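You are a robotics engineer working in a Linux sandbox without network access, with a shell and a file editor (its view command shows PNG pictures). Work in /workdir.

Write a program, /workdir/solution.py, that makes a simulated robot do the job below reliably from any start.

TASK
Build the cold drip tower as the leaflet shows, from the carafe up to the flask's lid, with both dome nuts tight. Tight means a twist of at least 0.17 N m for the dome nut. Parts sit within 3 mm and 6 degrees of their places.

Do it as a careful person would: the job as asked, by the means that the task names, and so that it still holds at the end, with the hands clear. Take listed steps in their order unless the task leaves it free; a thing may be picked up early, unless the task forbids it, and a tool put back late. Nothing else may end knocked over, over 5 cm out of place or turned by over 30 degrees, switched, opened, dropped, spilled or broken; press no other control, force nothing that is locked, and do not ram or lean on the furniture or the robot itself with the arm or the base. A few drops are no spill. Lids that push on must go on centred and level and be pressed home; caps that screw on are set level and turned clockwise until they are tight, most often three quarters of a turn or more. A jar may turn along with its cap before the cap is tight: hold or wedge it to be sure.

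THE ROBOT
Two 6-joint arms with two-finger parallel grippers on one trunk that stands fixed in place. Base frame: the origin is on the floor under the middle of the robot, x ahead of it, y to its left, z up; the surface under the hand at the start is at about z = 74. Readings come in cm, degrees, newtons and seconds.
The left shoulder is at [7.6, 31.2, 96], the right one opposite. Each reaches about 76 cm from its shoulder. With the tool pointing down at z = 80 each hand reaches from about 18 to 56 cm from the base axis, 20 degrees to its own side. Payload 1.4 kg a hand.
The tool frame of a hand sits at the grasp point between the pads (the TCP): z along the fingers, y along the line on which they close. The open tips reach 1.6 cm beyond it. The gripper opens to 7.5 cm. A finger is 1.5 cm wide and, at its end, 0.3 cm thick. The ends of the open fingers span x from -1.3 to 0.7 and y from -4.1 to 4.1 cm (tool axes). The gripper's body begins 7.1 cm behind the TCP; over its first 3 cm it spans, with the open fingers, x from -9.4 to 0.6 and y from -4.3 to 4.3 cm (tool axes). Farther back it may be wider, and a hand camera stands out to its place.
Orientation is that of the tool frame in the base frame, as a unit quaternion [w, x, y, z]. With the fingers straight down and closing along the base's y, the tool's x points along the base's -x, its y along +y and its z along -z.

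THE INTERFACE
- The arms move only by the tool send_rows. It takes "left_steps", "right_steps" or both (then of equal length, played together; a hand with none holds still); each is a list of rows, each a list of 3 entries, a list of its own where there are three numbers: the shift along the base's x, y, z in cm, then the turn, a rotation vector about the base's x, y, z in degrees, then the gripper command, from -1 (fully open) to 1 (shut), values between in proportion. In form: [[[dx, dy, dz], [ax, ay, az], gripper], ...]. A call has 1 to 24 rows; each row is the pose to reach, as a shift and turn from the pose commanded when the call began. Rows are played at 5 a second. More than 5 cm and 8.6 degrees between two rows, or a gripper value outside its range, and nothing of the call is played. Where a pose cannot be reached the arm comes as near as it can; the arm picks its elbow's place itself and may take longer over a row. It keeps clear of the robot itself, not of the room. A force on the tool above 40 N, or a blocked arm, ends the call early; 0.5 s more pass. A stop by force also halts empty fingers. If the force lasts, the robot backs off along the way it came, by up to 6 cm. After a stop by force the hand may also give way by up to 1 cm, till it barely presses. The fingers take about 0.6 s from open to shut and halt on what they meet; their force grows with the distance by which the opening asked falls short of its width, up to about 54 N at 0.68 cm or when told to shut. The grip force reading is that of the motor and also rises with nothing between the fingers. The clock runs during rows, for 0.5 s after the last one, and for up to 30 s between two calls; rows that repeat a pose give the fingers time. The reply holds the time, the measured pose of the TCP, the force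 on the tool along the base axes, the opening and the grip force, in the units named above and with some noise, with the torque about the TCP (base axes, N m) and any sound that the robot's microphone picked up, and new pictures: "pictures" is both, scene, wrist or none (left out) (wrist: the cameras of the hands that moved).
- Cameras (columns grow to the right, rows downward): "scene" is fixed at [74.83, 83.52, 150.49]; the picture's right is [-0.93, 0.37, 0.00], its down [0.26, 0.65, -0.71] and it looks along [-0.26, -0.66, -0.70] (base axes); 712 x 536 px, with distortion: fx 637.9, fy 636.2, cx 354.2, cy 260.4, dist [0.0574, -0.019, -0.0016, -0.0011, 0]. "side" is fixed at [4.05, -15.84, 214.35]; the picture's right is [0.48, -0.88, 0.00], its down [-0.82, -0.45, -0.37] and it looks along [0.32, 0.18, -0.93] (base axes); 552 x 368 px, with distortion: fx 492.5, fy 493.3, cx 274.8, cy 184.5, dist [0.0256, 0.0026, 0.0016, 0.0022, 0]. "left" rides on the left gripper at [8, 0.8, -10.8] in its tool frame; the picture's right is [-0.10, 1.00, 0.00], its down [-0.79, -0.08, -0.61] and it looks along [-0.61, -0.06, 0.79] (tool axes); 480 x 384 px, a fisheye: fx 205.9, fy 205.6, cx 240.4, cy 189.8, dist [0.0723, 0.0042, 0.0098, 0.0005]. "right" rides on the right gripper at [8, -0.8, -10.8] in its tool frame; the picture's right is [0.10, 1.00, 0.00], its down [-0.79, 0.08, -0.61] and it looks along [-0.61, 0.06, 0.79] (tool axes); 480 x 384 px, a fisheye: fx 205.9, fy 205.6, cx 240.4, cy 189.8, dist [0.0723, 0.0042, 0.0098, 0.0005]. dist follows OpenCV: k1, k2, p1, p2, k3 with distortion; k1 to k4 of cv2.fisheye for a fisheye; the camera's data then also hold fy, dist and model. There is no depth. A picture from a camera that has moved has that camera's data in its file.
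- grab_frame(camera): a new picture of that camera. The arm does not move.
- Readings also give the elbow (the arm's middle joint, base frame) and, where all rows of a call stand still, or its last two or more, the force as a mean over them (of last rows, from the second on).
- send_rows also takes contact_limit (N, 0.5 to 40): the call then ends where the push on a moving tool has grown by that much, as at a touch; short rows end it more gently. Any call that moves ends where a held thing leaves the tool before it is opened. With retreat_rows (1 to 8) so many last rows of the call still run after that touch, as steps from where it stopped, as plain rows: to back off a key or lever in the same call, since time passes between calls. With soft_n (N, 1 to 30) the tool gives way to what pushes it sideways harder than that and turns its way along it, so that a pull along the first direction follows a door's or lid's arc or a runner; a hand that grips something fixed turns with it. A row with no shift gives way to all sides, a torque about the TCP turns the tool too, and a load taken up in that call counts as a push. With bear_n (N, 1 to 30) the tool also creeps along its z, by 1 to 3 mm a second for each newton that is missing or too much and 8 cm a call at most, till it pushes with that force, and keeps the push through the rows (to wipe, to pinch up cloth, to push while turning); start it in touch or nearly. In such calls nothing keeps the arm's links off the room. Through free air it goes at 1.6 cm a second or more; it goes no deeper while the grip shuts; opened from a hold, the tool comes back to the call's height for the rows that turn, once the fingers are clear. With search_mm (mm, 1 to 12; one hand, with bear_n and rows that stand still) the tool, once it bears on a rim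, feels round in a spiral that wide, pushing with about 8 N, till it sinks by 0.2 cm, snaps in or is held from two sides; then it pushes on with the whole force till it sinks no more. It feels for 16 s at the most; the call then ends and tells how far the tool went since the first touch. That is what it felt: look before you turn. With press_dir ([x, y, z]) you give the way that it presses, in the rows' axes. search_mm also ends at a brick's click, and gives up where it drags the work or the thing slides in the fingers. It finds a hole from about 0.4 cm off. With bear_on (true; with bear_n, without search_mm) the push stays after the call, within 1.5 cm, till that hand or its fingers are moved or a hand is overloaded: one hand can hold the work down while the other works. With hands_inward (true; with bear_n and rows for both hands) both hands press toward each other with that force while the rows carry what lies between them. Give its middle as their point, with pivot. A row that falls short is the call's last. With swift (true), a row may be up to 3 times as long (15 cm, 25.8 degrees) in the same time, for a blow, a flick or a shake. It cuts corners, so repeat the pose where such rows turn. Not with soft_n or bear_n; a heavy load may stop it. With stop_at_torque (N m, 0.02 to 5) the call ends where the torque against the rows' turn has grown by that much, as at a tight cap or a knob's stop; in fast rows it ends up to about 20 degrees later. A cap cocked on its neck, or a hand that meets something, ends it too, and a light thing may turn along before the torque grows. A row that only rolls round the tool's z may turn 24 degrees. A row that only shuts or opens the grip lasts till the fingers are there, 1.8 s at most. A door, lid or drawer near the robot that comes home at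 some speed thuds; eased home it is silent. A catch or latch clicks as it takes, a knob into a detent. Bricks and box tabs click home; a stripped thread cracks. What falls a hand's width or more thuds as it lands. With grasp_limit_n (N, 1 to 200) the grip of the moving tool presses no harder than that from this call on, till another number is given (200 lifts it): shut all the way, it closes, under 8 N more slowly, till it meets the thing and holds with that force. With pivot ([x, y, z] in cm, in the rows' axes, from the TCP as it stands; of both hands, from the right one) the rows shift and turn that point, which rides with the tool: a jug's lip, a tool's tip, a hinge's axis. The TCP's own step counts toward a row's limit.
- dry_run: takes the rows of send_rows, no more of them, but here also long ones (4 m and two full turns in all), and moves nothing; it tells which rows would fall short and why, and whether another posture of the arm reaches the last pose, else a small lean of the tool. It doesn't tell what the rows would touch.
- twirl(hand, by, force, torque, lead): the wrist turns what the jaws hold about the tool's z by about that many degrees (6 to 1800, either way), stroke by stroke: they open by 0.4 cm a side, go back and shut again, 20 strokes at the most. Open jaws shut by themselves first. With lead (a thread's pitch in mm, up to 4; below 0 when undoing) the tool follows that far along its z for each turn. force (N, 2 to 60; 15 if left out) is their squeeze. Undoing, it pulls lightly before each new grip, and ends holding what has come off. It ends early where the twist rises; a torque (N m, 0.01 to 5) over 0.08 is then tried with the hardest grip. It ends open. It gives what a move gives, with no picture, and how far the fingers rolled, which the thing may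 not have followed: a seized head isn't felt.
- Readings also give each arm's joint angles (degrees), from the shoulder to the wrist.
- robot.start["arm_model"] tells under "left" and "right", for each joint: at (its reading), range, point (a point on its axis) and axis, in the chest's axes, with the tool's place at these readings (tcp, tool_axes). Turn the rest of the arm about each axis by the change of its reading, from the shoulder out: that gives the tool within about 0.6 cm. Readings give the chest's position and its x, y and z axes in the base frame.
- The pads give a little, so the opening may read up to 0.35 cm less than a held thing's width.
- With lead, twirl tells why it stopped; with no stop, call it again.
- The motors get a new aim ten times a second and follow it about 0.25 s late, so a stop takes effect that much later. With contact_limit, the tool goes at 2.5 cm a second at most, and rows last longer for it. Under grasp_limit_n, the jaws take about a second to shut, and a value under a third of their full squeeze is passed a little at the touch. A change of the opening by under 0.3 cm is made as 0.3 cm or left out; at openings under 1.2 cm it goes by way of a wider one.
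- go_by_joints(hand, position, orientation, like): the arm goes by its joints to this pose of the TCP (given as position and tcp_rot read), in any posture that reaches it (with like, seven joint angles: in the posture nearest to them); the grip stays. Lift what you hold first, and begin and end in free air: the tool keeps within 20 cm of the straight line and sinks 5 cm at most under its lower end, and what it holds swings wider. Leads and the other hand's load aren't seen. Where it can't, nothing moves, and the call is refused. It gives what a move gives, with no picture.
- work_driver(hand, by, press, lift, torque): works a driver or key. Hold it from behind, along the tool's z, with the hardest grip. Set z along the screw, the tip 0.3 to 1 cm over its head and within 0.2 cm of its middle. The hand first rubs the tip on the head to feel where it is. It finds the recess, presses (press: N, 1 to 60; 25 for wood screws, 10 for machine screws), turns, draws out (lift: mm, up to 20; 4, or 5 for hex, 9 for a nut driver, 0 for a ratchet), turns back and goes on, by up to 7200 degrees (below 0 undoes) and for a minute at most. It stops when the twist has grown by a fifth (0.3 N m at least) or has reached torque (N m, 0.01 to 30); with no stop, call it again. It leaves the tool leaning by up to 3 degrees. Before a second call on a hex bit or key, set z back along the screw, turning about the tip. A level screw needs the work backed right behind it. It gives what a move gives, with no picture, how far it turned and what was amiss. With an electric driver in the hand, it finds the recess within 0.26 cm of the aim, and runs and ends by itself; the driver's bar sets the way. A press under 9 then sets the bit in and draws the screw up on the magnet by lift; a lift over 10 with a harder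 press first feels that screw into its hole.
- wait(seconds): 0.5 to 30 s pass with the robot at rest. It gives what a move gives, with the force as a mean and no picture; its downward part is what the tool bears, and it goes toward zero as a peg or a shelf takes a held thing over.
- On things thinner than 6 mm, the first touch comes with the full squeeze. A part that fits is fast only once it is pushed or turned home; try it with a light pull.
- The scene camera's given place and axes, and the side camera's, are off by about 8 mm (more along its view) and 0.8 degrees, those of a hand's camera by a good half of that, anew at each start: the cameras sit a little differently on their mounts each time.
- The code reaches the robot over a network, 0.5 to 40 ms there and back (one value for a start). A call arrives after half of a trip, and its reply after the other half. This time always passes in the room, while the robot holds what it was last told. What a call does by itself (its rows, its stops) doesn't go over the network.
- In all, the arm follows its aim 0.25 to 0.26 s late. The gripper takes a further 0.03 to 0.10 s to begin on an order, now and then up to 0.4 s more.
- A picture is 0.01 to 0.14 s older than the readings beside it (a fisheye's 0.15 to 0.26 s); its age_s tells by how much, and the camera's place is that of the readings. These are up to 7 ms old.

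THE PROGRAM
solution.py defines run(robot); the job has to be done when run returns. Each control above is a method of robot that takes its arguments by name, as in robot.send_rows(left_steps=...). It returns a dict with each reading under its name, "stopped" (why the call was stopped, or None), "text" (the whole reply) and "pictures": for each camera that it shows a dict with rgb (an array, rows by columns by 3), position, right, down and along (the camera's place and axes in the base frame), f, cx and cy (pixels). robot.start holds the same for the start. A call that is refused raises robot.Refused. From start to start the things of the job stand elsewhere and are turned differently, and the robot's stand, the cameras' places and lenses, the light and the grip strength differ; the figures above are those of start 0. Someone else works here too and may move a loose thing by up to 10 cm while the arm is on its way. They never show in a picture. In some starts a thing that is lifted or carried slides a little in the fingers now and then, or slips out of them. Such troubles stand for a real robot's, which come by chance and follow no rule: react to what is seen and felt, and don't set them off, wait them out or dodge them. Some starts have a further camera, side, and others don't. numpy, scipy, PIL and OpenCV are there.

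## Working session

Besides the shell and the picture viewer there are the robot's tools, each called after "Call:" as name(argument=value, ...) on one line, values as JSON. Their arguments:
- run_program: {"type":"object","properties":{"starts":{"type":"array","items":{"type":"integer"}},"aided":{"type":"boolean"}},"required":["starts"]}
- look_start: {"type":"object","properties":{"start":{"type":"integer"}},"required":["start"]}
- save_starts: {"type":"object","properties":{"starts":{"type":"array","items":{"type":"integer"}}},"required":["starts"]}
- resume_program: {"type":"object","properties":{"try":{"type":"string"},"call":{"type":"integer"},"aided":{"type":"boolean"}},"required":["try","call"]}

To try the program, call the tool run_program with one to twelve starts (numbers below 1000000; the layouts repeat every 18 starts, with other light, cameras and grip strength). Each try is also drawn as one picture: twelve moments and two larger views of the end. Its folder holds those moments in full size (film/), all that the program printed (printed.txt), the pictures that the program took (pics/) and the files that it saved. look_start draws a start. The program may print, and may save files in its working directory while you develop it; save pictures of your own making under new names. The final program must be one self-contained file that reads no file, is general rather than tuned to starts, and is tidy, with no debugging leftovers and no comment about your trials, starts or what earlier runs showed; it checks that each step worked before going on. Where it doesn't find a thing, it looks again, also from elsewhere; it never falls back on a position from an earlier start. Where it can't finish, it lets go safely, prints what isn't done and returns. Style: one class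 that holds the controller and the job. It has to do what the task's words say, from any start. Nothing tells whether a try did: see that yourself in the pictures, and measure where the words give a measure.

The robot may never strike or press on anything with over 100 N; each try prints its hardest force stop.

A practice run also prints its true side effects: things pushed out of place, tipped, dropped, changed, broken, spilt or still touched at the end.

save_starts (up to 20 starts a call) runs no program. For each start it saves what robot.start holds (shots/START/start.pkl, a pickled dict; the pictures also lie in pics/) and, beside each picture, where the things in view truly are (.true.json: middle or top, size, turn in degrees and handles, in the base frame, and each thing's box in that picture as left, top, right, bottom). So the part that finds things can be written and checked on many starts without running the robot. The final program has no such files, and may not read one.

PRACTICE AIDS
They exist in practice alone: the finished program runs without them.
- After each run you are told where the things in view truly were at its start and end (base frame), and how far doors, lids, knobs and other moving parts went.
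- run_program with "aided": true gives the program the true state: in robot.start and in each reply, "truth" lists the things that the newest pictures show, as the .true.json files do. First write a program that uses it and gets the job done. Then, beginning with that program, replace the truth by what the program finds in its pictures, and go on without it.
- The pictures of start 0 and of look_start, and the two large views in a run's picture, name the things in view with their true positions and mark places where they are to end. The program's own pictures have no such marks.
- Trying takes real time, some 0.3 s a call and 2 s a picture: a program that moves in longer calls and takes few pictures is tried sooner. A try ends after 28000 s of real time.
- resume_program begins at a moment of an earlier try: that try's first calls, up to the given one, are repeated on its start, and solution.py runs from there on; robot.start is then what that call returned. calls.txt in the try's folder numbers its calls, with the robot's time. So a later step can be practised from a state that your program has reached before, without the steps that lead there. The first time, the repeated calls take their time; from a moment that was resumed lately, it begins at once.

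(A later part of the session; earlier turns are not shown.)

```bash
cd /workdir && sed -n 1,370p dev/job.py
```

```text
from geo import *
from arm import *
from shapes import *
from vision import *
from plan import *

# ---------------------------------------------------------------- the job

SAG = 0.2
SLIDE_LEAD = np.array([2, 2, 0, 0, 0, 9])
NUT_TORQUE = 0.17

# Each arm's errors: six joint offsets, a constant twist, and a twist that wanders as the arm moves.
ARM_ERRORS = {'left': slice(0, 18), 'right': slice(18, 36)}
WANDER = np.array([0.14, 0.14, 0.14, 0.45, 0.45, 0.45])
ARM_SPREAD = np.concatenate([[0.5, 0.4, 0.4, 2.2, 1.6, 2.8], [0.25, 0.35, 0.45, 0.7, 0.7, 0.7], WANDER])
CLEAR_SHARE, SURE_SHARE, FOUND_SHARE, ABSENT_SHARE = 0.8, 0.66, 0.55, 0.42
FIND_QUALITY, TRAY_QUALITY = 0.58, 0.48
SLIP = np.diag([0.4, 0.4, 0.4, 6, 6, 4]) ** 2

# The loose parts on each tray; those that look alike are told apart together.
LAID_OUT = {'left': [['flask', 'beaker', 'carafe'], ['dish', 'collar', 'filter'], ['seal'], ['lid']],
            'right': [['shelf', 'shelf'], ['spacer', 'spacer', 'valve', 'nut', 'nut']]}
KIT = LAID_OUT['right'] + LAID_OUT['left']

# Where both hands look from at first: ahead, aside, turned outward, leaned.
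LOOKOUTS = ((33, 23, -12, 22), (26, 26, -5, 10), (36, 28, 10, 30), (38, 18, -20, 35))

# Where a hand waits: ahead, aside, up, turned outward, leaned.
RESTS = ((32, 28, 104, 10, 25), (29, 42, 104, 25, 25), (36, 36, 116, 10, 48))


def spread_of(across, height, lean, spin=0.0):
    return np.diag(np.array([across, across, height, lean, lean, spin]) ** 2)


def wandering(side):
    return np.arange(ARM_ERRORS[side].stop - 6, ARM_ERRORS[side].stop)


def both_ways(R):
    return np.kron(np.eye(2), R)


class TowerBuilder:
    """Builds the cold drip tower. A Kalman filter over the arms' errors and the things' poses joins all that the hand
    cameras see; every move is planned round the things as the filter has them."""

    def __init__(self, robot):
        self.robot = robot
        self.reply = robot.start
        self.random = np.random.default_rng(1)
        self.command = {side: self.reading(side) for side in SIDES}
        self.fingers = {side: -1.0 for side in SIDES}
        self.errors = np.zeros(36)
        self.P = np.diag(np.tile(ARM_SPREAD, 2) ** 2)
        self.mount = {}
        self.cast = {side: np.zeros(2) for side in SIDES}
        self.things, self.trays, self.tower, self.vacated = [], [], [], []
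        self.room, self.ridges = ROBOT, ridges_of([])
        self.lift, self.spare = 1.0, 1.0

    # ------------------------------------------------------------ what is where

    def reading(self, side):
        w, x, y, z = self.reply[side + '_tcp_rot']
        return pose(Rotation.from_quat([x, y, z, w]).as_matrix(), self.reply[side + '_position'])

    def gap(self, side):
        return float(np.clip(self.reply[side + '_finger_gap'], 0, OPEN))

    def arm_rate(self, side, T):
        """How the filter's errors twist the true tool away from a reading T."""
        H = np.zeros((6, len(self.P)))
        H[:, ARM_ERRORS[side]] = error_rates(side, T)
        return H

    def tool(self, side):
        T = self.reading(side)
        return twisted(T, self.arm_rate(side, T)[:, :36] @ self.errors)

    def aim(self, side, goal):
        """The reading at which the tool is truly at the goal."""
        T = goal
        for _ in range(2):
            T = twisted(goal, -self.arm_rate(side, T)[:, :36] @ self.errors)
        return T

    def tool_rate(self, side, point):
        T = self.reading(side)
        return lever(point - T[:3, 3]) @ self.arm_rate(side, T)

    def thing_rate(self, thing):
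        H = np.zeros((6, len(self.P)))
        H[:, thing.slot] = np.eye(6)
        if thing.holder:
            H = both_ways(self.tool(thing.holder)[:3, :3]) @ H + self.tool_rate(thing.holder, thing.T[:3, 3])
        return H

    def held(self, side):
        return next((thing for thing in self.things if thing.holder == side), None)

    def follow_hands(self):
        for thing in self.things:
            if thing.holder:
                thing.T = self.tool(thing.holder) @ thing.grip

    def admit(self, thing, spread):
        size = len(self.P)
        thing.slot = slice(size, size + 6)
        self.P = np.pad(self.P, (0, 6))
        self.P[thing.slot, thing.slot] = spread
        (self.trays if thing.name == 'tray' else self.things).append(thing)

    def loosen(self, thing, spread):
        """Allows for a thing having moved by itself."""
        R = both_ways(self.tool(thing.holder)[:3, :3].T if thing.holder else np.eye(3))
        self.P[thing.slot, thing.slot] += R @ spread @ R.T

    def loosen_tower(self, across, spin):
        H = np.zeros((len(self.P), 6))
        for thing in self.tower:
            H[thing.slot] = lever(thing.T[:3, 3] - self.tower[0].T[:3, 3])
        self.P += H @ spread_of(across, 0, 0, spin) @ H.T

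    def hand_over(self, thing, side):
        """From now on the thing rides with this hand, or with none."""
        H = self.thing_rate(thing)
        if side:
            H = both_ways(self.tool(side)[:3, :3].T) @ (H - self.tool_rate(side, thing.T[:3, 3]))
        F = np.eye(len(self.P))
        F[thing.slot] = H
        self.P = F @ self.P @ F.T
        thing.holder, thing.grip = side, inverse(self.tool(side)) @ thing.T if side else None

    def correct(self, H, information, evidence):
        PH = self.P @ H.T
        gain = PH @ np.linalg.inv(np.eye(len(H)) + information @ H @ PH)
        change = gain @ evidence
        self.P -= gain @ information @ PH.T
        self.P = (self.P + self.P.T) / 2
        self.errors += change[:36]
        for thing in self.things + self.trays:
            if thing.holder:
                thing.grip = twisted(thing.grip, change[thing.slot])
            else:
                thing.T = twisted(thing.T, change[thing.slot])
        self.follow_hands()

    def constrain(self, H, miss, spread):
        """Takes in that the twists H should make up for this miss, give or take the spread."""
        information = np.diag(np.asarray(spread, float) ** -2)
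        self.correct(H, information, information @ miss)

    def wander(self, side, before):
        twist = twist_between(before, self.reading(side))
        if norm(twist[:3]) + norm(twist[3:]) / 3 < 0.03:
            return
        keep = np.exp(-norm(twist[:3]) / 20 - norm(twist[3:]) / 60) * np.repeat([0.9, 0.97], 3)
        index = wandering(side)
        self.errors[index] *= keep
        self.P[index] *= keep[:, None]
        self.P[:, index] *= keep
        self.P[index, index] += WANDER ** 2 * (1 - keep ** 2)

    # ------------------------------------------------------------ looking

    def view(self, side):
        picture = self.robot.grab_frame(camera=side)['pictures'][side]
        self.mount.setdefault(side, inverse(self.reading(side)) @ camera_pose(picture))
        view = make_view(picture, self.tool(side) @ self.mount[side], self.cast[side])
        view.side = side
        return view

    def hand(self, side):
        return Record(T=self.tool(side), shape=hand_shape(side, round(self.gap(side), 1)))

    def blockers(self, thing):
        return [other for other in self.things if other is not thing] + [self.hand(side) for side in SIDES]

    def squash(self, thing):
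        """The rubber seal gets narrower between the fingers."""
        if thing.name != 'seal' or not thing.holder:
            return np.eye(4)
        across = thing.grip[1, :3]
        return pose(np.eye(3) - max(1 - (self.gap(thing.holder) + 0.1) / HANDLING['seal'].width, 0) * np.outer(across, across))

    def slipped(self, view, thing, window):
        """The best fit of a held thing that may have slid down in the fingers and tipped about the line on which they close."""
        tool = self.tool(thing.holder)
        poses = [raised(about(apply(tool, FINGERTIP), angle * tool[:3, 1]) @ thing.T, -drop)
                 for angle, drop in itertools.product((0, 12, -12, 24, -24, -36), (0, 0.5, 1.0))]
        poses += [thing.T @ pose(yaw(angle)) for angle in (-24, -16, -8, 8, 16, 24) if thing.how.inside]
        fits = [fit_thing(view, body(thing.name, T), window, self.blockers(thing), self.squash(thing)) for T in poses]
        return max(filter(None, fits), key=lambda fit: fit.share * fit.count / (fit.count + 5), default=None)

    def sight(self, view, thing, window=None, absent=ABSENT_SHARE, seen_at=None):
        """Fits a thing to a picture and takes in the result. True if it is there, False if not, None if out of sight."""
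        if any(within(thing, other) for other in self.things):
            return None
        H = self.thing_rate(thing) - self.tool_rate(view.side, thing.T[:3, 3])
        expected = H @ self.P @ H.T
        leeway = spread_of(0.12, 0.1, 5 / thing.shape.size, 0 if thing.shape.round else 5 / thing.shape.size)
        start = thing if seen_at is None else body(thing.name, seen_at)
        result = fit_thing(view, start, expected + leeway if window is None else window, self.blockers(thing), self.squash(thing))
        if thing.holder == view.side and result and result.share < CLEAR_SHARE:
            other = self.slipped(view, thing, expected + SLIP / 3)
            if other and other.share > max(result.share + 0.12, SURE_SHARE) and other.count > 0.6 * result.count:
                thing.T, thing.grip = other.T, inverse(self.tool(view.side)) @ other.T
                self.loosen(thing, SLIP)
                H = self.thing_rate(thing) - self.tool_rate(view.side, thing.T[:3, 3])
                expected = H @ self.P @ H.T
                result = fit_thing(view, thing, leeway, self.blockers(thing), self.squash(thing))
        thing.share = result.share if result else 0.0
        if thing.share < FOUND_SHARE:
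            return False if result and result.count > 30 and result.share < absent else None
        if thing.holder and result.share < SURE_SHARE and pose_distance(thing.T, result.T) > 0.8:
            return None
        ray = middle_of(thing) - view.eye[:3, 3]
        noise = spread_of(0.001 * norm(ray), 0.001 * norm(ray), 1.5 / thing.shape.size, 1.5 / thing.shape.size)
        noise[:3, :3] += np.outer(ray, ray) * 0.004 ** 2
        soften = np.linalg.inv(np.eye(6) + result.information @ noise)
        information = soften @ result.information
        evidence = soften @ result.evidence + information @ twist_between(thing.T, start.T)
        gains = [evidence @ S @ np.linalg.solve(np.eye(6) + information @ S, evidence) for S in (expected, expected + 9 * leeway)]
        if window is None and gains[1] - gains[0] > 20:
            if result.share < SURE_SHARE:
                return None
            self.loosen(thing, 4 * leeway)
        self.correct(H, information, evidence)
        view.eye = self.tool(view.side) @ self.mount[view.side]
        return True

    def relocate(self, view, landmarks):
        """Catches a hand that has strayed farther than the filter allows for, by the outlines of these things taken together."""
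        origin = pose(None, self.tool(view.side)[:3, 3])
        outlines = [carried(inverse(origin) @ thing.T, seen_outline(view, thing, self.blockers(thing), 4.5)) for thing in landmarks]
        outline = [np.concatenate(column) for column in zip(*outlines)]
        near = outline and fit(view, origin, np.diag(WANDER ** 2), lambda T: outline)
        if near and near.count > 40 and near.share < CLEAR_SHARE:
            far = fit(view, origin, np.diag((3.5 * WANDER) ** 2), lambda T: outline)
            if far and far.share > max(near.share + 0.1, SURE_SHARE):
                stray, index = twist_between(far.T, origin), wandering(view.side)
                self.errors[index] += stray
                self.P[index, index] += WANDER ** 2 + stray ** 2 / 4
                self.follow_hands()
                view.eye = self.tool(view.side) @ self.mount[view.side]

    def look(self, side, *things, without=None):
        """Takes a picture, finds the camera's place from the things round it, and notes whether these things are seen."""
        view = self.view(side)

        def prominence(thing):
            ray = middle_of(thing) - view.eye[:3, 3]
            return min(thing.shape.size, 7) / max(norm(ray), 12) * (unit(ray) @ view.eye[:3, 2] > 0.45)

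        landmarks = [t for t in self.things if not t.holder and not among(t, (*things, without)) and prominence(t) > 0.09]
        landmarks = sorted(landmarks, key=prominence, reverse=True)[:4]
        self.relocate(view, landmarks)
        for thing in landmarks:
            seen = self.sight(view, thing)
            thing.doubted = thing.doubted if seen is None else not seen
        view.seen = [self.sight(view, thing) for thing in things]
        return view

    def missing(self, names):
        """Those of these names, each as often as it is listed, for which no thing is known."""
        known = [thing.name for thing in self.things]
        return [name for k, name in enumerate(names) if names[:k + 1].count(name) > known.count(name)]

    def standing(self, thing, rest):
        """Sets a thing down on what lies under it, and gives how well that fixes its pose."""
        inside = min([beyond(tray, thing.T[:3, 3]) for tray in self.trays] + [9.0])
        if thing.name == 'shelf':
            return spread_of(3, 0.8, 9, 10)
        level = pose(turn(swing(thing.T[:3, :3] @ rest[2, :3], UP)) @ thing.T[:3, :3], [*thing.T[:2, 3], TABLE + rest[2, 3]])
        if thing.shape.size > 15:
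            thing.T = level
            return spread_of(3, 0.03, 0.1, 10)
        thing.T = level if inside < 0 else raised(level, -TRAY_FLOOR)
        return spread_of(3, 0.3, 4, 10) if abs(inside) < thing.shape.radius or rest[2, 2] < 0.9 else spread_of(3, 0.05, 0.4)

    def camera_doubt(self, view, point):
        """How far from standing on the table a thing at this point may seem, for all that is known of the camera's pose."""
        ray, M = point - view.eye[:3, 3], np.diag([0.0, 0, 0, 1, 1, 0])
        M[:3, 2] = ray / min(ray[2], -0.3 * norm(ray))
        H = M @ self.tool_rate(view.side, point)
        return H @ self.P @ H.T

    def candidates(self, view, name, centre, reach, rests):
        """The places round a point of the table where a picture may show a thing of this name, each with its quality."""
        blockers, size = self.blockers(None), SHAPES[name].size
        step = 0.55 if size < 8 else 1.0 if name != 'tray' else 1.5
        near = spread_of(0.8, 0.6, 8, 4) if name == 'shelf' else spread_of(0.6 * step, 0.2, 1.5, 4 * (len(rests) > 1))
        cells = table_cells(centre[:2] - reach, centre[:2] + reach, step)
        free = [depth_in(solid.planes, cells + UP) > 0 for solid in self.room]
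        free += [beyond(thing, cells) > 0 for thing in self.things if not thing.holder and thing.shape.round and size < 8]
        for _, T, rest in scan(view, name, rests, cells[np.all(free, 0)], step, covered(view, blockers)):
            window = near + self.camera_doubt(view, T[:3, 3])
            result = fit_thing(view, body(name, T), window, blockers)
            if result is not None and result.share > ABSENT_SHARE:
                result = fit_thing(view, body(name, result.T), window / 2, blockers)
            if result is not None and result.count > 12 + size:
                quality = result.share * (0.4 + 0.6 * result.tint) * result.count / (result.count + 2)
                margin, thing = quality - (TRAY_QUALITY if name == 'tray' else FIND_QUALITY), body(name, result.T)
                if margin > 0 and not any(overlap(thing, other) for other in self.things):
                    yield Record(thing=thing, quality=quality, worth=margin * result.extent ** 0.4, rest=rest, window=near / 4)

    def find(self, view, names, centre, reach, rests_of=upright_rests):
        """Searches a picture for things of these names, and admits the set of them that explains it best."""
        options = {name: list(self.candidates(view, name, centre, reach, rests_of(name))) for name in set(names)}
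        eye = view.eye
        clashes = {(id(a), id(b)) for a, b in itertools.product(sum(options.values(), []), repeat=2)
                   if overlap(a.thing, b.thing) or hidden(eye[:3, 3], middle_of(a.thing)[None], [b.thing])[0]}
        choices = [[]]
        for name in names:
            choices += [chosen + [a] for chosen in choices for a in options[name]
                        if not any({(id(a), id(b)), (id(b), id(a))} & clashes for b in chosen)]
        for option in max(choices, key=lambda chosen: sum(option.worth for option in chosen)):
            thing = option.thing
            thing.T = seen_at = view.eye @ inverse(eye) @ thing.T
            self.admit(thing, self.standing(thing, option.rest))
            if not self.sight(view, thing, option.window, seen_at=seen_at):
                self.forget(thing)
            thing.doubted = option.quality < SURE_SHARE and thing.shape.size < 15

    def take_stock(self, view, centre, reach, groups=KIT):
        """Forgets the loose parts that a picture shows to have left their places, and searches it for all that are missing.

        Where one of several that look alike is missing, the others in view are told apart anew."""
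        shown = []
        for thing in [thing for thing in self.things if not thing.holder and not among(thing, self.tower)]:
            seen = self.sight(view, thing, absent=FOUND_SHARE) if norm(thing.T[:2, 3] - centre[:2]) < reach else None
            shown += [thing] * bool(seen)
            if seen is False:
                self.forget(thing)
        for group in filter(self.missing, groups):
            for thing in shown:
                if thing.name in group and len(set(group)) > 1 and np.abs(thing.T[:2, 3] - centre[:2]).max() < reach - 3:
                    self.forget(thing)
            self.find(view, self.missing(group), centre, reach)

    def forget(self, thing):
        self.things, self.trays = ([other for other in kept if other is not thing] for kept in (self.things, self.trays))

    # ------------------------------------------------------------ moving

    def take(self, reply):
        before = {side: self.reading(side) for side in SIDES}
        self.reply = {**self.reply, **reply}
        for side in SIDES:
            self.wander(side, before[side])
        self.follow_hands()

    def lag(self, side):
        return twist_between(self.reading(side), self.command[side])

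    def play(self, paths, **options):
        """Sends each hand along its commanded poses. Tells why it was cut short, if it was."""
        count = max(map(len, paths.values()))
        for first in range(0, count, 24):
            rows, lags = {}, {side: self.lag(side) for side in paths}
            for side, path in paths.items():
                chunk = (path + path[-1:] * count)[first:min(first + 24, count)]
                twists = [twist_between(self.command[side], T).tolist() for T in chunk]
                rows[side + '_steps'] = [[twist[:3], twist[3:], self.fingers[side]] for twist in twists]
                self.command[side] = chunk[-1]
            reply = self.robot.send_rows(**rows, **options)
            self.take(reply)
            cut = reply['stopped'] or next((key for key in reply if 'out of reach' in key), None)
```

```bash
cd /workdir && sed -n 370,740p dev/job.py
```

```text
            cut = reply['stopped'] or next((key for key in reply if 'out of reach' in key), None)
            self.spare = np.clip(self.spare + (1 if cut and not reply['stopped'] else -0.2), 1, 4)
            if cut:
                for side in paths:
                    self.command[side] = twisted(self.reading(side), lags[side] * (not reply['stopped']))
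                return cut
        return None

    def drive(self, paths, **options):
        cut = self.play(paths, **options)
        if cut:
            raise RuntimeError(cut)

    def follow(self, side, rows):
        """Takes a hand along these commanded poses, as nearly as its joints allow, and comes to rest."""
        rows = steps_through([self.command[side]] + [reachable(side, T, self.spare) for T in rows], 4.9, 8.5)
        self.drive({side: rows + rows[-1:]})

    def glide(self, side, goals, strides):
        """Moves through true poses of the tool in straight legs."""
        self.follow(side, eased_steps([self.command[side]] + [self.aim(side, T) for T in goals], strides))

    def approach(self, side, goal, lead=None, stride=0.8):
        """Goes to a true pose nearby. The command keeps its present lead over the soft joints, or takes this one."""
        target = twisted(self.aim(side, goal), self.lag(side) if lead is None else lead)
        self.follow(side, steps_between(self.command[side], target, stride, 3))

    def settle(self, side, goal, across, height):
        for _ in range(3):
            miss = twist_between(self.tool(side), goal)
            if norm(miss[:2]) > across or abs(miss[2]) > height or norm(miss[3:]) > 1.5:
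                self.approach(side, goal)

    def wiggle(self, side, goal, lead, push, radius):
        """Bears down at a pose with this force and circles round it."""
        centre = twisted(self.aim(side, goal), lead + give(side, goal, -push * UP))
        swell = radius * np.array([0, 0.6, 1, 1, 1, 1, 1, 1, 0.8, 0.6, 0.3, 0])
        self.follow(side, steps_between(self.command[side], centre, 0.5, 3) + [shifted(centre, r * toward(70 * k)) for k, r in enumerate(swell)])

    def set_fingers(self, side, gap, **options):
        self.fingers[side] = float(np.clip(1 - 2 * gap / OPEN, -1, 1))
        self.play({side: [self.command[side]]}, **options)

    def scene(self, *balls):
        errors = {side: self.errors[ARM_ERRORS[side]] for side in SIDES}
        return Record(balls=np.vstack([self.ridges, *balls]), room=self.room, errors=errors)

    def obstacles(self, side, *ignored):
        """All that this hand must keep off; without a side, the arms are left out."""
        balls = balls_of([t for t in self.things if not among(t, ignored) and not (side and t.holder == side)])
        return self.scene(balls, *[arm_balls(other, self.tool(other), self.gap(other)) for other in SIDES if side and other != side])

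    def go(self, side, goal, gap, needed, stop_outside=False):
        """Takes the hand, and what it holds, to a pose by a route with this much room, if there is one; an empty hand takes
        this gap on the way. Into and out of narrow places it goes straight and slowly; it may stop before the last of them."""
        scene, load = self.obstacles(side), self.held(side)
        gaps = {self.gap(side), self.gap(side) if gap is None else gap}

        def room_at(T, widths=gaps):
            found = [clearances(side, T, width, scene, load) for width in widths]
            return min(room.min() for room, _ in found), found[0][1]

        start = self.tool(side)
        first, last = way_out(start, lambda T: room_at(T, [self.gap(side)]), needed), way_out(goal, room_at, needed)
        route = find_route(first, last, room_at, needed, self.random)
        if route is None:
            return False
        legs = [(T, 2.2 if needed < ROUTE_GAP else 3.6 if load else 4.8) for T in route]
        legs += [(goal, 2.2)] * (pose_distance(last, goal) > 0 and not stop_outside)
        if pose_distance(start, first) > 0 and gap is not None:
            self.glide(side, [first], 2.2)
        elif pose_distance(start, first) > 0:
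            legs.insert(0, (first, 2.2))
        if gap is not None:
            self.fingers[side] = 1 - 2 * gap / OPEN
        self.glide(side, *zip(*legs))
        return True

    def travel(self, side, goal, gap=None, stop_outside=False):
        """Goes to a pose with right of way: where no roomy route leads there, the other hand withdraws."""
        if not self.go(side, goal, gap, ROUTE_GAP, stop_outside):
            self.rest(OTHER[side], self.scene(arm_balls(side, goal, OPEN), self.obstacles(OTHER[side]).balls))
            if not any(self.go(side, goal, gap, needed, stop_outside) for needed in (ROUTE_GAP, TIGHT_GAP)):
                raise RuntimeError(f'the {side} hand finds no free way')

    def rest(self, side, scene):
        """Takes a hand back to its own side, well away from what is in the scene."""
        places = [pose(tool_axes(azimuth * OUTWARD[side], tilt), [x, y * OUTWARD[side], z]) for x, y, z, azimuth, tilt in RESTS]
        places.sort(key=lambda T: -min(clearances(side, T, self.gap(side), scene)[0].min(), 2 * ROUTE_GAP))
        if not any(self.go(side, T, None, needed) for T, needed in itertools.product(places[:2], (ROUTE_GAP, TIGHT_GAP))):
            raise RuntimeError(f'the {side} hand finds no way back')

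    def clear_of(self, side, T, scene):
        gaps, margin = clearances(side, T, self.gap(side), scene)
        return gaps.min() > ROUTE_GAP and margin > 2 * MARGIN_NEEDED

    def make_way(self, side, poses):
        """Takes the other hand out of the way of these poses."""
        scene = self.scene(*[arm_balls(side, T, OPEN) for T in poses])
        if clearances(OTHER[side], self.tool(OTHER[side]), self.gap(OTHER[side]), scene)[0].min() < ROUTE_GAP:
            self.rest(OTHER[side], scene)

    def viewpoint(self, side, spot, swerve, dip, distance, aside=0):
        """The pose from which a camera sees a spot past its fingers, looking so far round from the arm's line and down."""
        bearing = heading(spot - SHOULDERS[side]) + swerve
        axes = tool_axes(bearing + aside, 73 - 0.93 * dip)
        eye = spot - distance * unit(toward(bearing) - np.tan(np.radians(dip)) * UP)
        return pose(axes, eye - axes @ self.mount[side][:3, 3])

    def survey_from(self, side, spot, swerve, height=18, without=None):
        """Looks down on a part of the table from above all that may stand there unseen, and past the robot's own stand."""
        side = OTHER[side] if self.held(side) else side
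        scene = self.obstacles(None)
        ways = itertools.product((0, 15, -15, 30, -30), (56, 48, 63, 40, 70), (37, 43, 50, 57))
        for T in (self.viewpoint(side, spot, swerve + more, dip, distance) for more, dip, distance in ways):
            if T[2, 3] > TABLE + height and (T @ self.mount[side])[0, 3] > STAND_FRONT - 2.5 and self.clear_of(side, T, scene):
                self.make_way(side, [T])
                self.travel(side, T, OPEN)
                return self.look(side, without=without)
        return None

    def search(self, spot, view=None):
        """Looks for the missing parts: round this spot first, then all over the table, and from more than one side."""
        if view:
            self.take_stock(view, spot, 16)
        spots = [spot] + [thing.T[:3, 3] for thing in self.trays + self.tower[:1]]
        for swerve, spot in itertools.product((0, 35, -35), spots):
            if not self.missing(sum(KIT, [])):
                return
            view = self.survey_from(nearer_side(spot), np.append(spot[:2], TABLE), swerve)
            if view:
                self.take_stock(view, spot, 28)
        if self.missing(sum(KIT, [])):
            raise RuntimeError('cannot find: ' + ', '.join(self.missing(sum(KIT, []))))

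    def watch(self, side, poses, spot, radius):
        """Posts the other hand where its camera sees a spot from the side, while this one works at these poses."""
        watcher, worker = OTHER[side], Record(T=poses[0], shape=hand_shape(side, round(self.gap(side), 1)))
        fixed = [thing for thing in self.things if not thing.holder]
        scene = self.scene(balls_of(fixed), *[arm_balls(side, T, OPEN) for T in poses + [self.tool(side)]])
        first = unit(spot - apply(poses[0], self.mount[side][:3, 3]))

        def merit(T):
            eye = apply(T, self.mount[watcher][:3, 3])
            ray = unit(spot - eye)
            return norm(np.cross(ray, first)) * 22 / max(norm(spot - eye), 22) * (0.7 + 0.3 * min(-ray[2] / 0.3, 1))

        def openness(T):
            camera = T @ self.mount[watcher]
            across = unit(np.cross(spot - camera[:3, 3], UP))
            points = np.array([spot + radius * a * across + b * UP for a in (-1.1, 1.1) for b in (-0.5, 0.5, 1.5)])
            own = Record(T=T, shape=hand_shape(watcher, round(self.gap(watcher), 1)))
            framed = unit(points - camera[:3, 3]) @ camera[:3, 2] > 0.72
            return 0.2 + 0.8 * np.mean(framed & ~hidden(camera[:3, 3], points, fixed + [worker, own]))

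        here = self.tool(watcher)
        posts = [(1.3 * merit(here) * openness(here), here) if self.clear_of(watcher, here, scene) else (0, None)]
        candidates = [self.viewpoint(watcher, spot, *how)
                      for how in itertools.product(range(-75, 76, 15), (8, 20, 32), (21, 25, 30, 36), (-25, 0, 25))]
        for value, T in sorted(((merit(T), T) for T in candidates), key=lambda pair: -pair[0]):
            if value > max(worth for worth, _ in posts) and self.clear_of(watcher, T, scene):
                posts.append((value * openness(T), T))
        for _, T in sorted(posts, key=lambda pair: -pair[0])[:3]:
            if T is here or T is not None and self.go(watcher, T, None, ROUTE_GAP):
                return
        self.make_way(side, poses)

    # ------------------------------------------------------------ picking up

    def pick(self, plan):
        side, thing, how, grasp = plan.side, plan.thing, plan.how, plan.grasp
        self.make_way(side, [thing.T @ grasp, raised(thing.T @ grasp, 8)])
        self.travel(side, standoff(thing, thing.T @ grasp), how.opened)
        self.loosen(thing, spread_of(0.15, 0, 0, 0 if thing.shape.round else 1))
        thing.doubted = True
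        if not self.look(side, thing).seen[0]:
            raise RuntimeError(f'the {thing.name} is not where it was')
        self.settle(side, standoff(thing, thing.T @ grasp), 0.3, 1.0)
        self.approach(side, 0.8 * thing.T @ grasp + 0.2 * standoff(thing, thing.T @ grasp), stride=1.2)
        if self.look(side, thing).seen[0] is False:
            raise RuntimeError(f'the {thing.name} has moved')
        self.settle(side, thing.T @ grasp, 0.15, 0.12)
        self.set_fingers(side, how.width + 1.5 if how.inside else 0, grasp_limit_n=how.squeeze)
        if how is HANDLING['shelf'] and self.gap(side) > DEEP_GAP:
            self.set_fingers(side, how.opened)
            self.approach(side, raised(self.tool(side), -0.35))
            self.set_fingers(side, how.width + 1.5)
        self.drive({side: [self.command[side]] * 2})
        thing.how, thing.width, home = how, self.gap(side), thing.T
        if abs(thing.width - how.width) > (1.4 if thing.name == 'seal' else 0.8):
            self.set_fingers(side, how.opened)
            raise RuntimeError(f'the fingers missed the {thing.name}')
        self.hand_over(thing, side)
        self.loosen(thing, spread_of(0.2, 0.15, 2.5) if thing.shape.round else spread_of(0.3, 0.25, 5, 3))
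        self.glide(side, [raised(self.tool(side), 4.5)], 1.5)
        seen = self.look(side, thing).seen[0]
        if seen is False or seen is None and not thing.shape.round or not self.holding(side):
            self.glide(side, [raised(self.tool(side), -4.3)], 1.5)
            self.let_go(side, thing)
            raise RuntimeError(f'the {thing.name} is not in the hand as it should be')
        thing.doubted = False
        if home[2, 3] < TABLE + 2 and lean_of(home) < 12:
            self.vacated.append((thing.name, home))

    def holding(self, side):
        """Whether the fingers still stand as they did on what they took."""
        thing = self.held(side)
        if thing.how.inside:
            return self.gap(side) < thing.how.width + 1.1
        return abs(self.gap(side) - thing.width) < (1.0 if thing.name == 'seal' else 0.6)

    def spots(self, thing):
        return spots_for(thing, [other for other in self.things if other is not thing], self.trays, self.vacated)

    def plan_from_table(self, step):
        """The best way to take a part for this step: straight to its place, or else by way of a handier spot."""
        spare = [(thing, self.obstacles(None, thing)) for thing in self.things if thing.name == step.name and not among(thing, self.tower)]
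        sides = sides_for(step, spare[0][1])
        plan = max((plan_transfer(grasps_on(thing, [HANDLING[step.name]], sides, scene), step, scene) for thing, scene in spare),
                   key=lambda plan: plan.score)
        for thing, scene in spare:
            if plan.worst < 0.7:
                relay = plan_relay(grasps_on(thing, makeshifts(step.name), SIDES, scene), self.spots(thing), sides, step, scene)
                plan = relay if relay.worst > max(plan.worst + 0.15, 0) else plan
        return plan

    def plan_from_hand(self, thing, step):
        """The same for a part that is held, as it now sits in the fingers."""
        side, scene = thing.holder, self.obstacles(None, thing)
        sides, proper = sides_for(step, scene), thing.how is HANDLING[step.name]
        shaky = thing.name == 'shelf' and self.gap(side) > DEEP_GAP + 0.25
        option = Record(thing=thing, how=thing.how, side=side, grasp=inverse(thing.grip), picking=3.0, dislike=0.0)
        plan = plan_transfer([option] * (side in sides), step, scene)
        if shaky or plan.worst < (0.2 if proper else 0.7):
            relay = plan_relay([option], self.spots(thing), sides, step, scene)
            plan = relay if relay.worst > max(0 if shaky else plan.worst + 0.15, 0) else plan
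        return plan

    def rake(self):
        """Draws a shelf that lies too far off onto the ribs. False if there is none that can be drawn."""
        for shelf in [thing for thing in self.things if thing.name == 'shelf' and not among(thing, self.tower)]:
            rake = plan_rake(shelf, self.spots(shelf), self.obstacles(None, shelf))
            if rake:
                grasp = inverse(shelf.T) @ rake.T
                self.make_way(rake.side, [rake.T, shifted(rake.T, rake.pull)])
                self.travel(rake.side, raised(rake.T, 3.5), 0)
                shelf.doubted = True
                if self.look(rake.side, shelf).seen[0]:
                    self.settle(rake.side, shelf.T @ grasp, 0.4, 0.2)
                    self.approach(rake.side, shifted(shelf.T @ grasp, rake.pull), stride=0.6)
                    self.glide(rake.side, [shifted(self.tool(rake.side), 3.5 * UP - unit(rake.pull))], 1.5)
                    shelf.T = shifted(shelf.T, rake.pull - unit(rake.pull))
                self.find_again(shelf)
                return True
        return False

    def fetch(self, step):
        """Gets the part for a step into a hand that can finish the step, and gives it."""
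        for _ in range(8):
            thing = self.held('left') or self.held('right')
            plan = self.plan_from_hand(thing, step) if thing else self.plan_from_table(step)
            if plan.worst < 0.5 and not thing and step.name == 'shelf' and self.rake():
                continue
            if plan.worst <= 0 and not thing:
                break
            if plan.worst <= 0:
                self.put_down(thing)
            elif not thing:
                self.pick(plan)
            elif plan.aside:
                self.stand(thing, plan.aside)
            else:
                return thing
        for thing in self.things:
            thing.doubted |= thing.name == step.name and not among(thing, self.tower)
        raise RuntimeError(f'no hand can take the {step.name} to its place')

    def bring(self, thing, step):
        """Carries a held part to above the place of a step. Gives the tool's poses from there down to the place and away."""
        side = thing.holder
        score, T = seat_pose(side, thing, thing.how, thing.grip, step, self.obstacles(None, thing))
        if score < 0:
            raise RuntimeError(f'the {thing.name} cannot be brought to its place')
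        poses = [hovering(step, T, height) for height in (step.entry, step.entry + 3, 0)] + leaving(thing, thing.how, T)
        self.make_way(side, poses)
        self.travel(side, hovering(step, T, step.entry + 2), stop_outside=True)
        return poses

    def put_down(self, thing):
        """Gets rid of a held part that can't be brought to its place, on the spot where that can be done best."""
        side, scene = thing.holder, self.obstacles(None, thing)
        steps = steps_aside(thing.name, self.spots(thing)[:30], (0, 12, -12, 24, -24))
        scores = [min(seat_pose(side, thing, thing.how, thing.grip, step, scene)[0], 1) for step in steps]
        if max(scores, default=-1) < 0:
            raise RuntimeError(f'there is no place to put the {thing.name} down')
        self.stand(thing, steps[np.argmax(scores)])

    def stand(self, thing, step):
        """Stands a held part on a free spot."""
        side = thing.holder
        self.bring(thing, step)
        for height in (3.5, 1.0, 0.4, -0.15):
            self.look(side, thing)
            self.check_grip(side, thing, step)
            self.approach(side, self.above(thing, step, height), stride=0.5 if height < 1 else 1.0)
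        self.let_go(side, thing)
        thing.T = twisted(thing.T, self.misfit(thing, step.support.T))
        self.loosen(thing, spread_of(0.5, 0.2, 3, 0 if thing.shape.round else 4))
        thing.doubted = not self.look(side, thing).seen[0]

    # ------------------------------------------------------------ putting in place

    def misfit(self, thing, place):
        """The twist, about the thing's origin, that takes it to a place."""
        twist = twist_between(thing.T, place)
        twist[3:] = swing(thing.T[:3, 2], place[:3, 2])
        if not thing.shape.round:
            twist[5] = wrap(heading(place[:3, 0]) - heading(thing.T[:3, 0]), 180)
        return twist

    def height(self, thing, step):
        return thing.T[2, 3] - place_of(step)[2, 3]

    def above(self, thing, step, height):
        """The tool's pose that has a held thing so high over its place."""
        return hovering(step, twisted(thing.T, self.misfit(thing, place_of(step))) @ inverse(thing.grip), height)

    def check_grip(self, side, thing, step):
        """Makes sure that a thing is still held, and in a way in which it can be put in its place."""
        if not self.holding(side):
            raise RuntimeError(f'the {thing.name} has left the fingers')
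        stations = [(self.above(thing, step, height), self.gap(side)) for height in (step.entry + 1, step.short)]
        if ease(side, stations, self.obstacles(None, thing)) < -0.3:
            raise RuntimeError(f'the {thing.name} has turned in the fingers')

    def inspect(self, side, thing, support):
        """Looks at a thing and its support with both cameras."""
        if thing.holder and not self.holding(side):
            raise RuntimeError(f'the {thing.name} has left the fingers')
        seen = list(zip(*(self.look(camera, support, thing).seen for camera in (side, OTHER[side]))))
        for one, results in zip((support, thing), seen):
            if False in results and True not in results:
                one.doubted = True
                raise RuntimeError(f'the {one.name} is not to be seen where it should be')

    def seat(self, side, thing, step):
        poses = self.bring(thing, step)
        self.watch(side, poses, place_of(step)[:3, 3] + step.entry * UP, thing.shape.radius if thing.shape.round else 7)
        self.loosen(thing, spread_of(0.15, 0.15, 2, 0 if thing.shape.round else 1.5))
        self.inspect(side, thing, step.support)
        for attempt in range(3):
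            self.line_up(side, thing, step)
            lead = self.lag(side)
            if self.sink(side, thing, step, lead):
                if thing.how.press:
                    self.press(side, self.tool(side), thing.how.press, lead)
                return self.approach(side, self.tool(side), lead)
        raise RuntimeError(f'the {thing.name} does not go in')

    def line_up(self, side, thing, step):
        """Comes down on the mouth of the seat in short legs, each of which makes up for what the cameras show."""
        if self.height(thing, step) < step.entry + 0.5:
            self.glide(side, [raised(self.tool(side), step.entry + 2 - self.height(thing, step))], 1.5)
        self.check_grip(side, thing, step)
        self.glide(side, [self.above(thing, step, step.entry + height) for height in (2.2, 1.5)], 2.2)
        self.inspect(side, thing, step.support)
        for height in (0.7, 0.5, 0.4, 0.35):
            self.check_grip(side, thing, step)
            self.approach(side, self.above(thing, step, step.entry + height))
            self.inspect(side, thing, step.support)
            miss = twist_between(thing.T, self.above(thing, step, step.entry + height) @ thing.grip)
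```

```bash
cd /workdir && sed -n 740,1090p dev/job.py
```

```text
            miss = twist_between(thing.T, self.above(thing, step, step.entry + height) @ thing.grip)
            if norm(miss[:2]) < 0.1 and norm(miss[3:]) < 1.5 and height - miss[2] < 0.9:
                break

    def sink(self, side, thing, step, lead):
        """Lets a thing down into its seat. False if it sticks on the way."""
        height, stalls = self.height(thing, step), 0
        while stalls < 3:
            if stalls:
                self.wiggle(side, self.above(thing, step, height), lead, 1.5 + 1.5 * stalls, 0.1 + 0.15 * stalls)
            else:
                goal = max(step.entry - 0.7 if height > step.entry - 0.3 else height - 4, step.short - 0.7, -0.3)
                self.approach(side, self.above(thing, step, goal), lead, 0.5)
            self.loosen(thing, spread_of(0.08, 0.1, 1.5))
            self.inspect(side, thing, step.support)
            before, height = height, self.height(thing, step)
            if height < step.short + 0.15 or stalls and height < step.short + np.clip(0.4 * (step.entry - step.short), 0.25, 0.6):
                return True
            stalls = 0 if before - height > 0.3 else stalls + 1
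        return False

    def press(self, side, T, force, lead):
        """Bears down at a true pose with this force, or with what the joints' range allows, and eases off again."""
        ramp = [twisted(leaning_on(side, self.aim(side, T), -newtons * UP), lead * [1, 1, 0, 1, 1, 1])
                for newtons in np.linspace(0, force, 2 + int(force / 2))]
        ramp = list(itertools.takewhile(lambda A: posture(side, A) and posture(side, A).margin > 1, ramp))
        self.play({side: steps_through([self.command[side]] + ramp + ramp[-1:] * 3 + ramp[::-2], 2.0, 4)})

    def press_home(self, side, seal, step):
        """Presses the seal home with the fingertips: first across its middle, then on the side that stays high."""
        force = 13.0
        for _ in range(8):
            before, slope = self.height(seal, step), (step.support.T[:3, 2] - seal.T[:3, 2]) * [1, 1, 0]
            lean = np.degrees(norm(slope))
            if before < 0.2 and lean < 3.5:
                return
            offset, gap = (1.7 * unit(slope), 0.0) if lean > 4 or lean > 2 and before < 0.6 else (np.zeros(3), 3.0)
            point = apply(seal.T, seal.shape.height * UP + offset @ seal.T[:3, :3])
            comfort, T = pressing_pose(side, point, gap, force, self.obstacles(None, seal))
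            if comfort < 0:
                break
            self.watch(side, [T, raised(T, 3), leaning_on(side, T, -force * UP)], point, seal.shape.radius)
            self.travel(side, raised(T, 1.5), gap)
            self.inspect(side, seal, step.support)
            self.settle(side, raised(T, 0.5), 0.12, 0.3)
            lead = self.lag(side)
            self.press(side, raised(T, -before / 2), force, lead)
            self.approach(side, raised(T, 2.0), lead)
            seal.T = twisted(seal.T, self.misfit(seal, place_of(step)) / 2)
            self.loosen(seal, spread_of(0.1, 0.1 + before / 2, 5))
            self.inspect(side, seal, step.support)
            force = min(force + (2 if before - self.height(seal, step) > 0.5 else 5), HARDEST_PRESS)
        raise RuntimeError('the seal does not go home')

    def swing_round(self, side, nut, step, tilt, azimuth, push, **options):
        """Swings the hand round a nut to this azimuth, bearing down with this force, once the fingers have opened or shut."""
        for _ in range(2):
            place, begin = raised(place_of(step), self.height(nut, step)), [azimuth_of(self.tool(side)), 180 - lean_of(self.tool(side))]
            angles = np.linspace(begin, [azimuth, tilt], 2 + int(norm(np.subtract(begin, [azimuth, tilt])) / 19))
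            goals = [turning_pose(place, *pair) for pair in angles[1:]]
            rows = [reachable(side, twisted(self.aim(side, raised(T, SAG)), give(side, T, -push * UP)), self.spare) for T in goals]
            cut = self.play({side: [self.command[side]] + rows + rows[-1:]}, swift=True, **options)
            if not cut or 'force' in cut or 'blocked' in cut:
                break
        if cut:
            raise RuntimeError(cut)

    def screw(self, side, nut, step):
        """Turns a nut down stroke by stroke, until it takes more than the twist that is asked for. Ends with the fingers off it."""
        scene, place = self.obstacles(None, nut), place_of(step)
        stroke = widest_stroke(side, place, scene)
        self.make_way(side, [turning_pose(place, a, stroke.tilt) for a in np.linspace(stroke.first, stroke.last, 7)])
        begin, tilt = azimuth_of(self.tool(side)), 180 - lean_of(self.tool(side))
        end, twists, idle = min([begin] + free_swing(side, place, tilt, np.arange(begin, stroke.last, -5), scene)), [], []
        self.hand_over(nut, None)
        try:
            for _ in range(3600 // max(stroke.span, 60)):
                begin, low = azimuth_of(self.tool(side)), self.height(nut, step) < 0.25
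                self.fingers[side] = 1.0
                for azimuth in np.linspace(begin, end, 2 + int(low * abs(begin - end) / 38))[1:]:
                    self.swing_round(side, nut, step, tilt, azimuth, 1.5, grasp_limit_n=200 if low else nut.how.squeeze)
                    (twists if low else idle).append(self.reply[side + '_torque'][2])
                    self.note_stroke(side, nut, step, None)
                    if np.median(([0] * 3 + twists)[-3:]) - np.median(idle or [0.05]) > NUT_TORQUE + 0.05:
                        return
                self.fingers[side], tilt, end = 1 - 2 * nut.how.opened / OPEN, stroke.tilt, stroke.last
                self.swing_round(side, nut, step, tilt, stroke.first, 0)
                self.loosen(nut, spread_of(0.03, 0.06, 0.5))
                if self.look(side, step.support, nut).seen[1] is False:
                    nut.doubted = True
                    raise RuntimeError('the nut has come off its rod')
                self.settle(side, turning_pose(raised(place_of(step), self.height(nut, step)), stroke.first, tilt), 0.2, 0.2)
            raise RuntimeError('the nut does not get tight')
        finally:
            self.fingers[side] = 1 - 2 * nut.how.released / OPEN
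            self.swing_round(side, nut, step, tilt, np.clip(azimuth_of(self.tool(side)), *np.percentile([stroke.first, end], [30, 70])), 0)

    def let_go(self, side, thing):
        self.hand_over(thing, None)
        for _ in range(3):
            if abs(self.gap(side) - thing.how.released) > 0.4:
                self.set_fingers(side, thing.how.released)
        self.glide(side, leaving(thing, thing.how, self.tool(side)), 2.0)

    def check_seat(self, side, thing, step):
        """Looks at a thing that has been let go, to see that it is over its place."""
        thing.T = twisted(thing.T, self.misfit(thing, raised(place_of(step), step.short * (thing.name == 'seal'))) / 2)
        window = spread_of(0.12, 0.15 + abs(self.height(thing, step)) / 2, 1.5, 0 if thing.shape.round else 1)
        self.loosen(thing, window)
        seen = [self.sight(self.look(camera, step.support, without=thing), thing, window) for camera in (side, OTHER[side])]
        miss = self.misfit(thing, place_of(step))
        thing.doubted = True not in seen and not within(thing, step.support)
        if thing.doubted or norm(miss[:2]) > 0.4 or norm(miss[3:]) > (12 if thing.name == 'seal' else 5):
            raise RuntimeError(f'the {thing.name} does not sit in its place')

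    def in_seat(self, step):
        """The part that stands in the seat of this step, if one does."""
        for thing in self.things:
            miss = self.misfit(thing, place_of(step))
            unfinished = step.short + 0.4 if thing.name in ('nut', 'seal') else 0.3
            if thing.name == step.name and not thing.holder and norm(miss[:2]) < 0.4 and -unfinished <= miss[2] < 0.6:
                return thing if norm(miss[3:]) < (15 if thing.name == 'seal' else 5) else None
        return None

    def add_part(self, step):
        """Does one step of the leaflet, or what is left of it."""
        thing = self.in_seat(step)
        if thing is None:
            thing = self.fetch(step)
            side = thing.holder
            self.seat(side, thing, step)
        else:
            side = min(sides_for(step, self.obstacles(None, thing)), key=lambda side: norm(self.tool(side)[:3, 3] - thing.T[:3, 3]))
        if thing.name == 'nut':
            if not thing.holder:
                self.reach_nut(side, thing, step)
            self.screw(side, thing, step)
        if thing.holder or thing.name == 'nut':
            self.let_go(side, thing)
            self.check_seat(side, thing, step)
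        if thing.name == 'seal':
            self.press_home(side, thing, step)
        if self.height(thing, step) > 0.3:
            thing.doubted = True
            raise RuntimeError(f'the {thing.name} is not down in its place')
        self.tower.append(thing)

    def reach_nut(self, side, nut, step):
        """Brings the open fingers round a nut that sits on its rod."""
        stroke = widest_stroke(side, place_of(step), self.obstacles(None, nut))
        T = turning_pose(nut.T, stroke.first, stroke.tilt)
        nut.how = HANDLING['nut']
        self.make_way(side, [T, raised(T, 4)])
        self.travel(side, raised(T, 3.5), nut.how.opened)
        self.look(side, step.support, nut)
        self.settle(side, turning_pose(nut.T, stroke.first, stroke.tilt), 0.2, 0.2)

    # ------------------------------------------------------------ setting things right

    def find_again(self, thing):
        """Looks for a thing that may have moved: where it was, then round there, then all over the table."""
        side, spot = nearer_side(thing.T[:3, 3]), thing.T[:3, 3]
        window = spread_of(0.8, 0.8, 10, 5) if spot[2] > TABLE + 1 else spread_of(0.8, 0.2, 4, 5)
        self.loosen(thing, window)
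        view = self.survey_from(side, spot, 0, without=thing)
        if view and self.sight(view, thing, window) and thing.share > SURE_SHARE:
            thing.doubted = False
            return
        self.forget(thing)
        self.search(spot, view)

    def find_tower(self):
        """Finds the base anew, and takes what is built on it along."""
        base = self.tower[0]
        for swerve, side in itertools.product((0, 30, -30), SIDES):
            view = self.survey_from(side, base.T[:3, 3], swerve, height=32)
            loose = [thing for thing in self.things if not among(thing, self.tower)]
            self.things = list(loose)
            if view:
                self.find(view, ['base'], base.T[:3, 3], 15)
            found, self.things = self.things[len(loose):], loose + self.tower
            if found:
                motion = twisted(base.T, self.misfit(base, found[0].T)) @ inverse(base.T)
                for thing in self.tower:
                    thing.T, thing.doubted = motion @ thing.T, False
                self.loosen_tower(0.4, 1.5)
                self.sight(view, base)
                return
        raise RuntimeError('cannot find the base')

    def lose(self, side, thing):
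        """Frees a thing that has slid or fallen out of the fingers, and expects it right below them."""
        self.hand_over(thing, None)
        self.set_fingers(side, thing.how.opened)
        step = next_step(self.tower)
        floor = place_of(step)[2, 3] if norm(self.misfit(thing, place_of(step))[:2]) < 1.5 else TABLE + TRAY_FLOOR
        thing.T[2, 3], thing.doubted = min(floor, thing.T[2, 3]), True

    def recover(self):
        """Lets go of what is not properly held, and finds again what has left its known place."""
        for side in SIDES:
            thing = self.held(side)
            if thing and not self.holding(side):
                self.lose(side, thing)
            elif thing and thing.doubted:
                self.loosen(thing, SLIP)
                thing.doubted = not self.look(side, thing).seen[0]
        if self.tower[0].doubted:
            self.find_tower()
        for _ in range(2):
            for thing in [thing for thing in self.things if thing.doubted and not thing.holder and not among(thing, self.tower)]:
                self.find_again(thing)
            self.search(self.tower[0].T[:3, 3])

    def persist(self, task, *arguments):
        """Does a task; after each trouble it takes stock and goes at it again."""
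        for attempt in range(7):
            try:
                self.recover()
                return task(*arguments)
            except (RuntimeError, self.robot.Refused) as trouble:
                self.note(trouble)
                last = trouble
        raise RuntimeError(last)

    def note(self, trouble):
        print('Trying again:', trouble)

    # ------------------------------------------------------------ bringing the base within reach

    def move_base(self):
        """Slides the base by its rods to where the hands can reach all of the tower. False if it is best left where it stands."""
        base = self.tower[0]
        choice = choose_site(base, [thing for thing in self.things if thing is not base], self.trays, self.scene)
        if choice is None:
            return False
        site, holds = choice
        self.make_way('left', [backed(rod_pose('left', base.T, holds['left']), distance) for distance in (0, 5)])
        for side in SIDES:
            self.travel(side, backed(rod_pose(side, base.T, holds[side]), 4), ROD_OPENING)
        for distance, side in itertools.product((1.0, 0.0), SIDES):
            if self.look(side, base).seen[0] is False:
                base.doubted = True
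                raise RuntimeError('the base is not where it was')
            self.settle(side, backed(rod_pose(side, base.T, holds[side]), distance), 0.2, 0.5)
        try:
            self.set_both_fingers(0, grasp_limit_n=200)
            if not all(0.3 < self.gap(side) < 1.9 for side in SIDES):
                raise RuntimeError('the fingers missed the rods')
            self.slide(base, site, holds)
        finally:
            base.doubted = True
            self.set_both_fingers(ROD_OPENING)
            self.drive({side: eased_steps([T, raised(backed(T, 4), 1)], 2.0) for side, T in self.command.items()})
        return True

    def set_both_fingers(self, gap, **options):
        self.fingers = dict.fromkeys(SIDES, 1 - 2 * gap / OPEN)
        self.drive({side: [self.command[side]] * 3 for side in SIDES}, **options)

    def slide(self, base, site, holds):
        """Takes much of the base's weight with both hands, slides it to the site, and lets it down without strain."""
        leads = {side: self.lag(side) for side in SIDES}

        def move(stages):
            cut = self.play({side: [twisted(lifting(side, self.aim(side, rod_pose(side, T, holds[side])), share * self.lift), leads[side])
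                                    for T, share in stages + stages[-1:]] for side in SIDES})
            rods = [np.array([T[:3, 3] * [1, 1, 0] for T in poses])
                    for poses in zip(*((rod_pose(side, base.T, holds[side]), self.tool(side)) for side in SIDES))]
            (middle, span), (new_middle, new_span) = ((pair.mean(0), pair[0] - pair[1]) for pair in rods)
            base.T = shifted(about(middle, swing(span, new_span)) @ base.T, new_middle - middle)
            self.note_carry(holds)
            if cut:
                self.lift *= 0.85
                raise RuntimeError(cut)

        move([(base.T, share) for share in (0.25, 0.5, 0.75, 1)])
        move([(T, 1) for T in steps_between(base.T, site, 0.6, 2.5)])
        move([(T, 1) for T in steps_between(site, twisted(site, np.clip(twist_between(base.T, site), -SLIDE_LEAD, SLIDE_LEAD)), 0.5, 2)])
        move([(base.T, share) for share in (1, 0.7, 0.4, 0)])

    # ------------------------------------------------------------ the whole job

    def calibrate(self, view):
        self.cast[view.side] = table_chroma(view)
        view.tone[..., 1:] -= self.cast[view.side]
        self.mount[view.side] = fit_mount(view, self.mount[view.side], self.gap(view.side))
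        view.eye = self.tool(view.side) @ self.mount[view.side]

    def survey(self):
        """Finds the base and the trays from above the rods, then the parts on each tray."""
        self.drive({side: eased_steps([T, pose(tool_axes(0, 25), [*T[:2, 3], 106])], 4.0) for side, T in self.command.items()})
        for count, (x, y, azimuth, tilt) in enumerate(LOOKOUTS):
            goals = {side: pose(tool_axes(azimuth * sign, tilt), [x, 5 + y * sign, 106]) for side, sign in OUTWARD.items()}
            self.drive({side: eased_steps([self.command[side], T], 4.0) + [T] for side, T in goals.items()})
            for side in SIDES:
                view = self.view(side)
                if count == 0:
                    self.calibrate(view)
                for thing in self.things:
                    self.sight(view, thing)
                if self.missing(['base']):
                    self.find(view, ['base'], np.array([50, 6]), 26)
                if not any(tray.T[1, 3] * OUTWARD[side] > 0 for tray in self.trays):
                    self.find(view, ['tray'], np.array([48, 5 + 30 * OUTWARD[side]]), 24)
            if self.things and len(self.trays) == 2:
                break
        else:
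            raise RuntimeError('cannot find the base and the two trays')
        self.tower = self.things[:1]
        self.arrange()
        for swerve, (k, side) in itertools.product((0, 25), enumerate(SIDES)):
            tray = self.trays[k]
            view = self.survey_from(side, tray.T[:3, 3], swerve * OUTWARD[side])
            if view and not swerve:
                self.find(view, ['tray'], tray.T[:3, 3], 13)
                self.trays = [other for other in self.trays if other is not tray or len(self.trays) == 2]
                self.arrange()
            if view:
                self.take_stock(view, self.trays[k].T[:3, 3] + [3, 0, 0], 22, LAID_OUT[side])
                self.sight(view, self.trays[k])
        self.arrange()
        self.search(self.trays[1].T[:3, 3] + [12, 0, 0])

    def arrange(self):
        """Works out from the trays where the leaflet, the wall and the ribs are."""
        self.trays.sort(key=lambda tray: -tray.T[1, 3])
        self.room, self.ridges = room_round(self.trays[1]), ridges_of(self.trays)

    def withdraw(self):
        """Stands down whatever is still held, and takes both hands well away from the tower."""
        for side in SIDES:
            try:
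                if self.held(side) and self.holding(side):
                    self.put_down(self.held(side))
                self.rest(side, self.obstacles(side))
            except (RuntimeError, self.robot.Refused) as trouble:
                print(f'The {side} hand stays where it is:', trouble)

    def build(self):
        try:
            self.survey()
            for _ in range(3 * (len(self.tower) == 1)):
                if not self.persist(self.move_base):
                    break
            while len(self.tower) <= len(LEAFLET):
                self.persist(self.add_part, next_step(self.tower))
            print('The tower is built.')
        except (RuntimeError, self.robot.Refused) as trouble:
            print(f'Stopped: {trouble}. Not done:', ', '.join(name for name, *_ in LEAFLET[max(len(self.tower) - 1, 0):]))
        self.withdraw()
```

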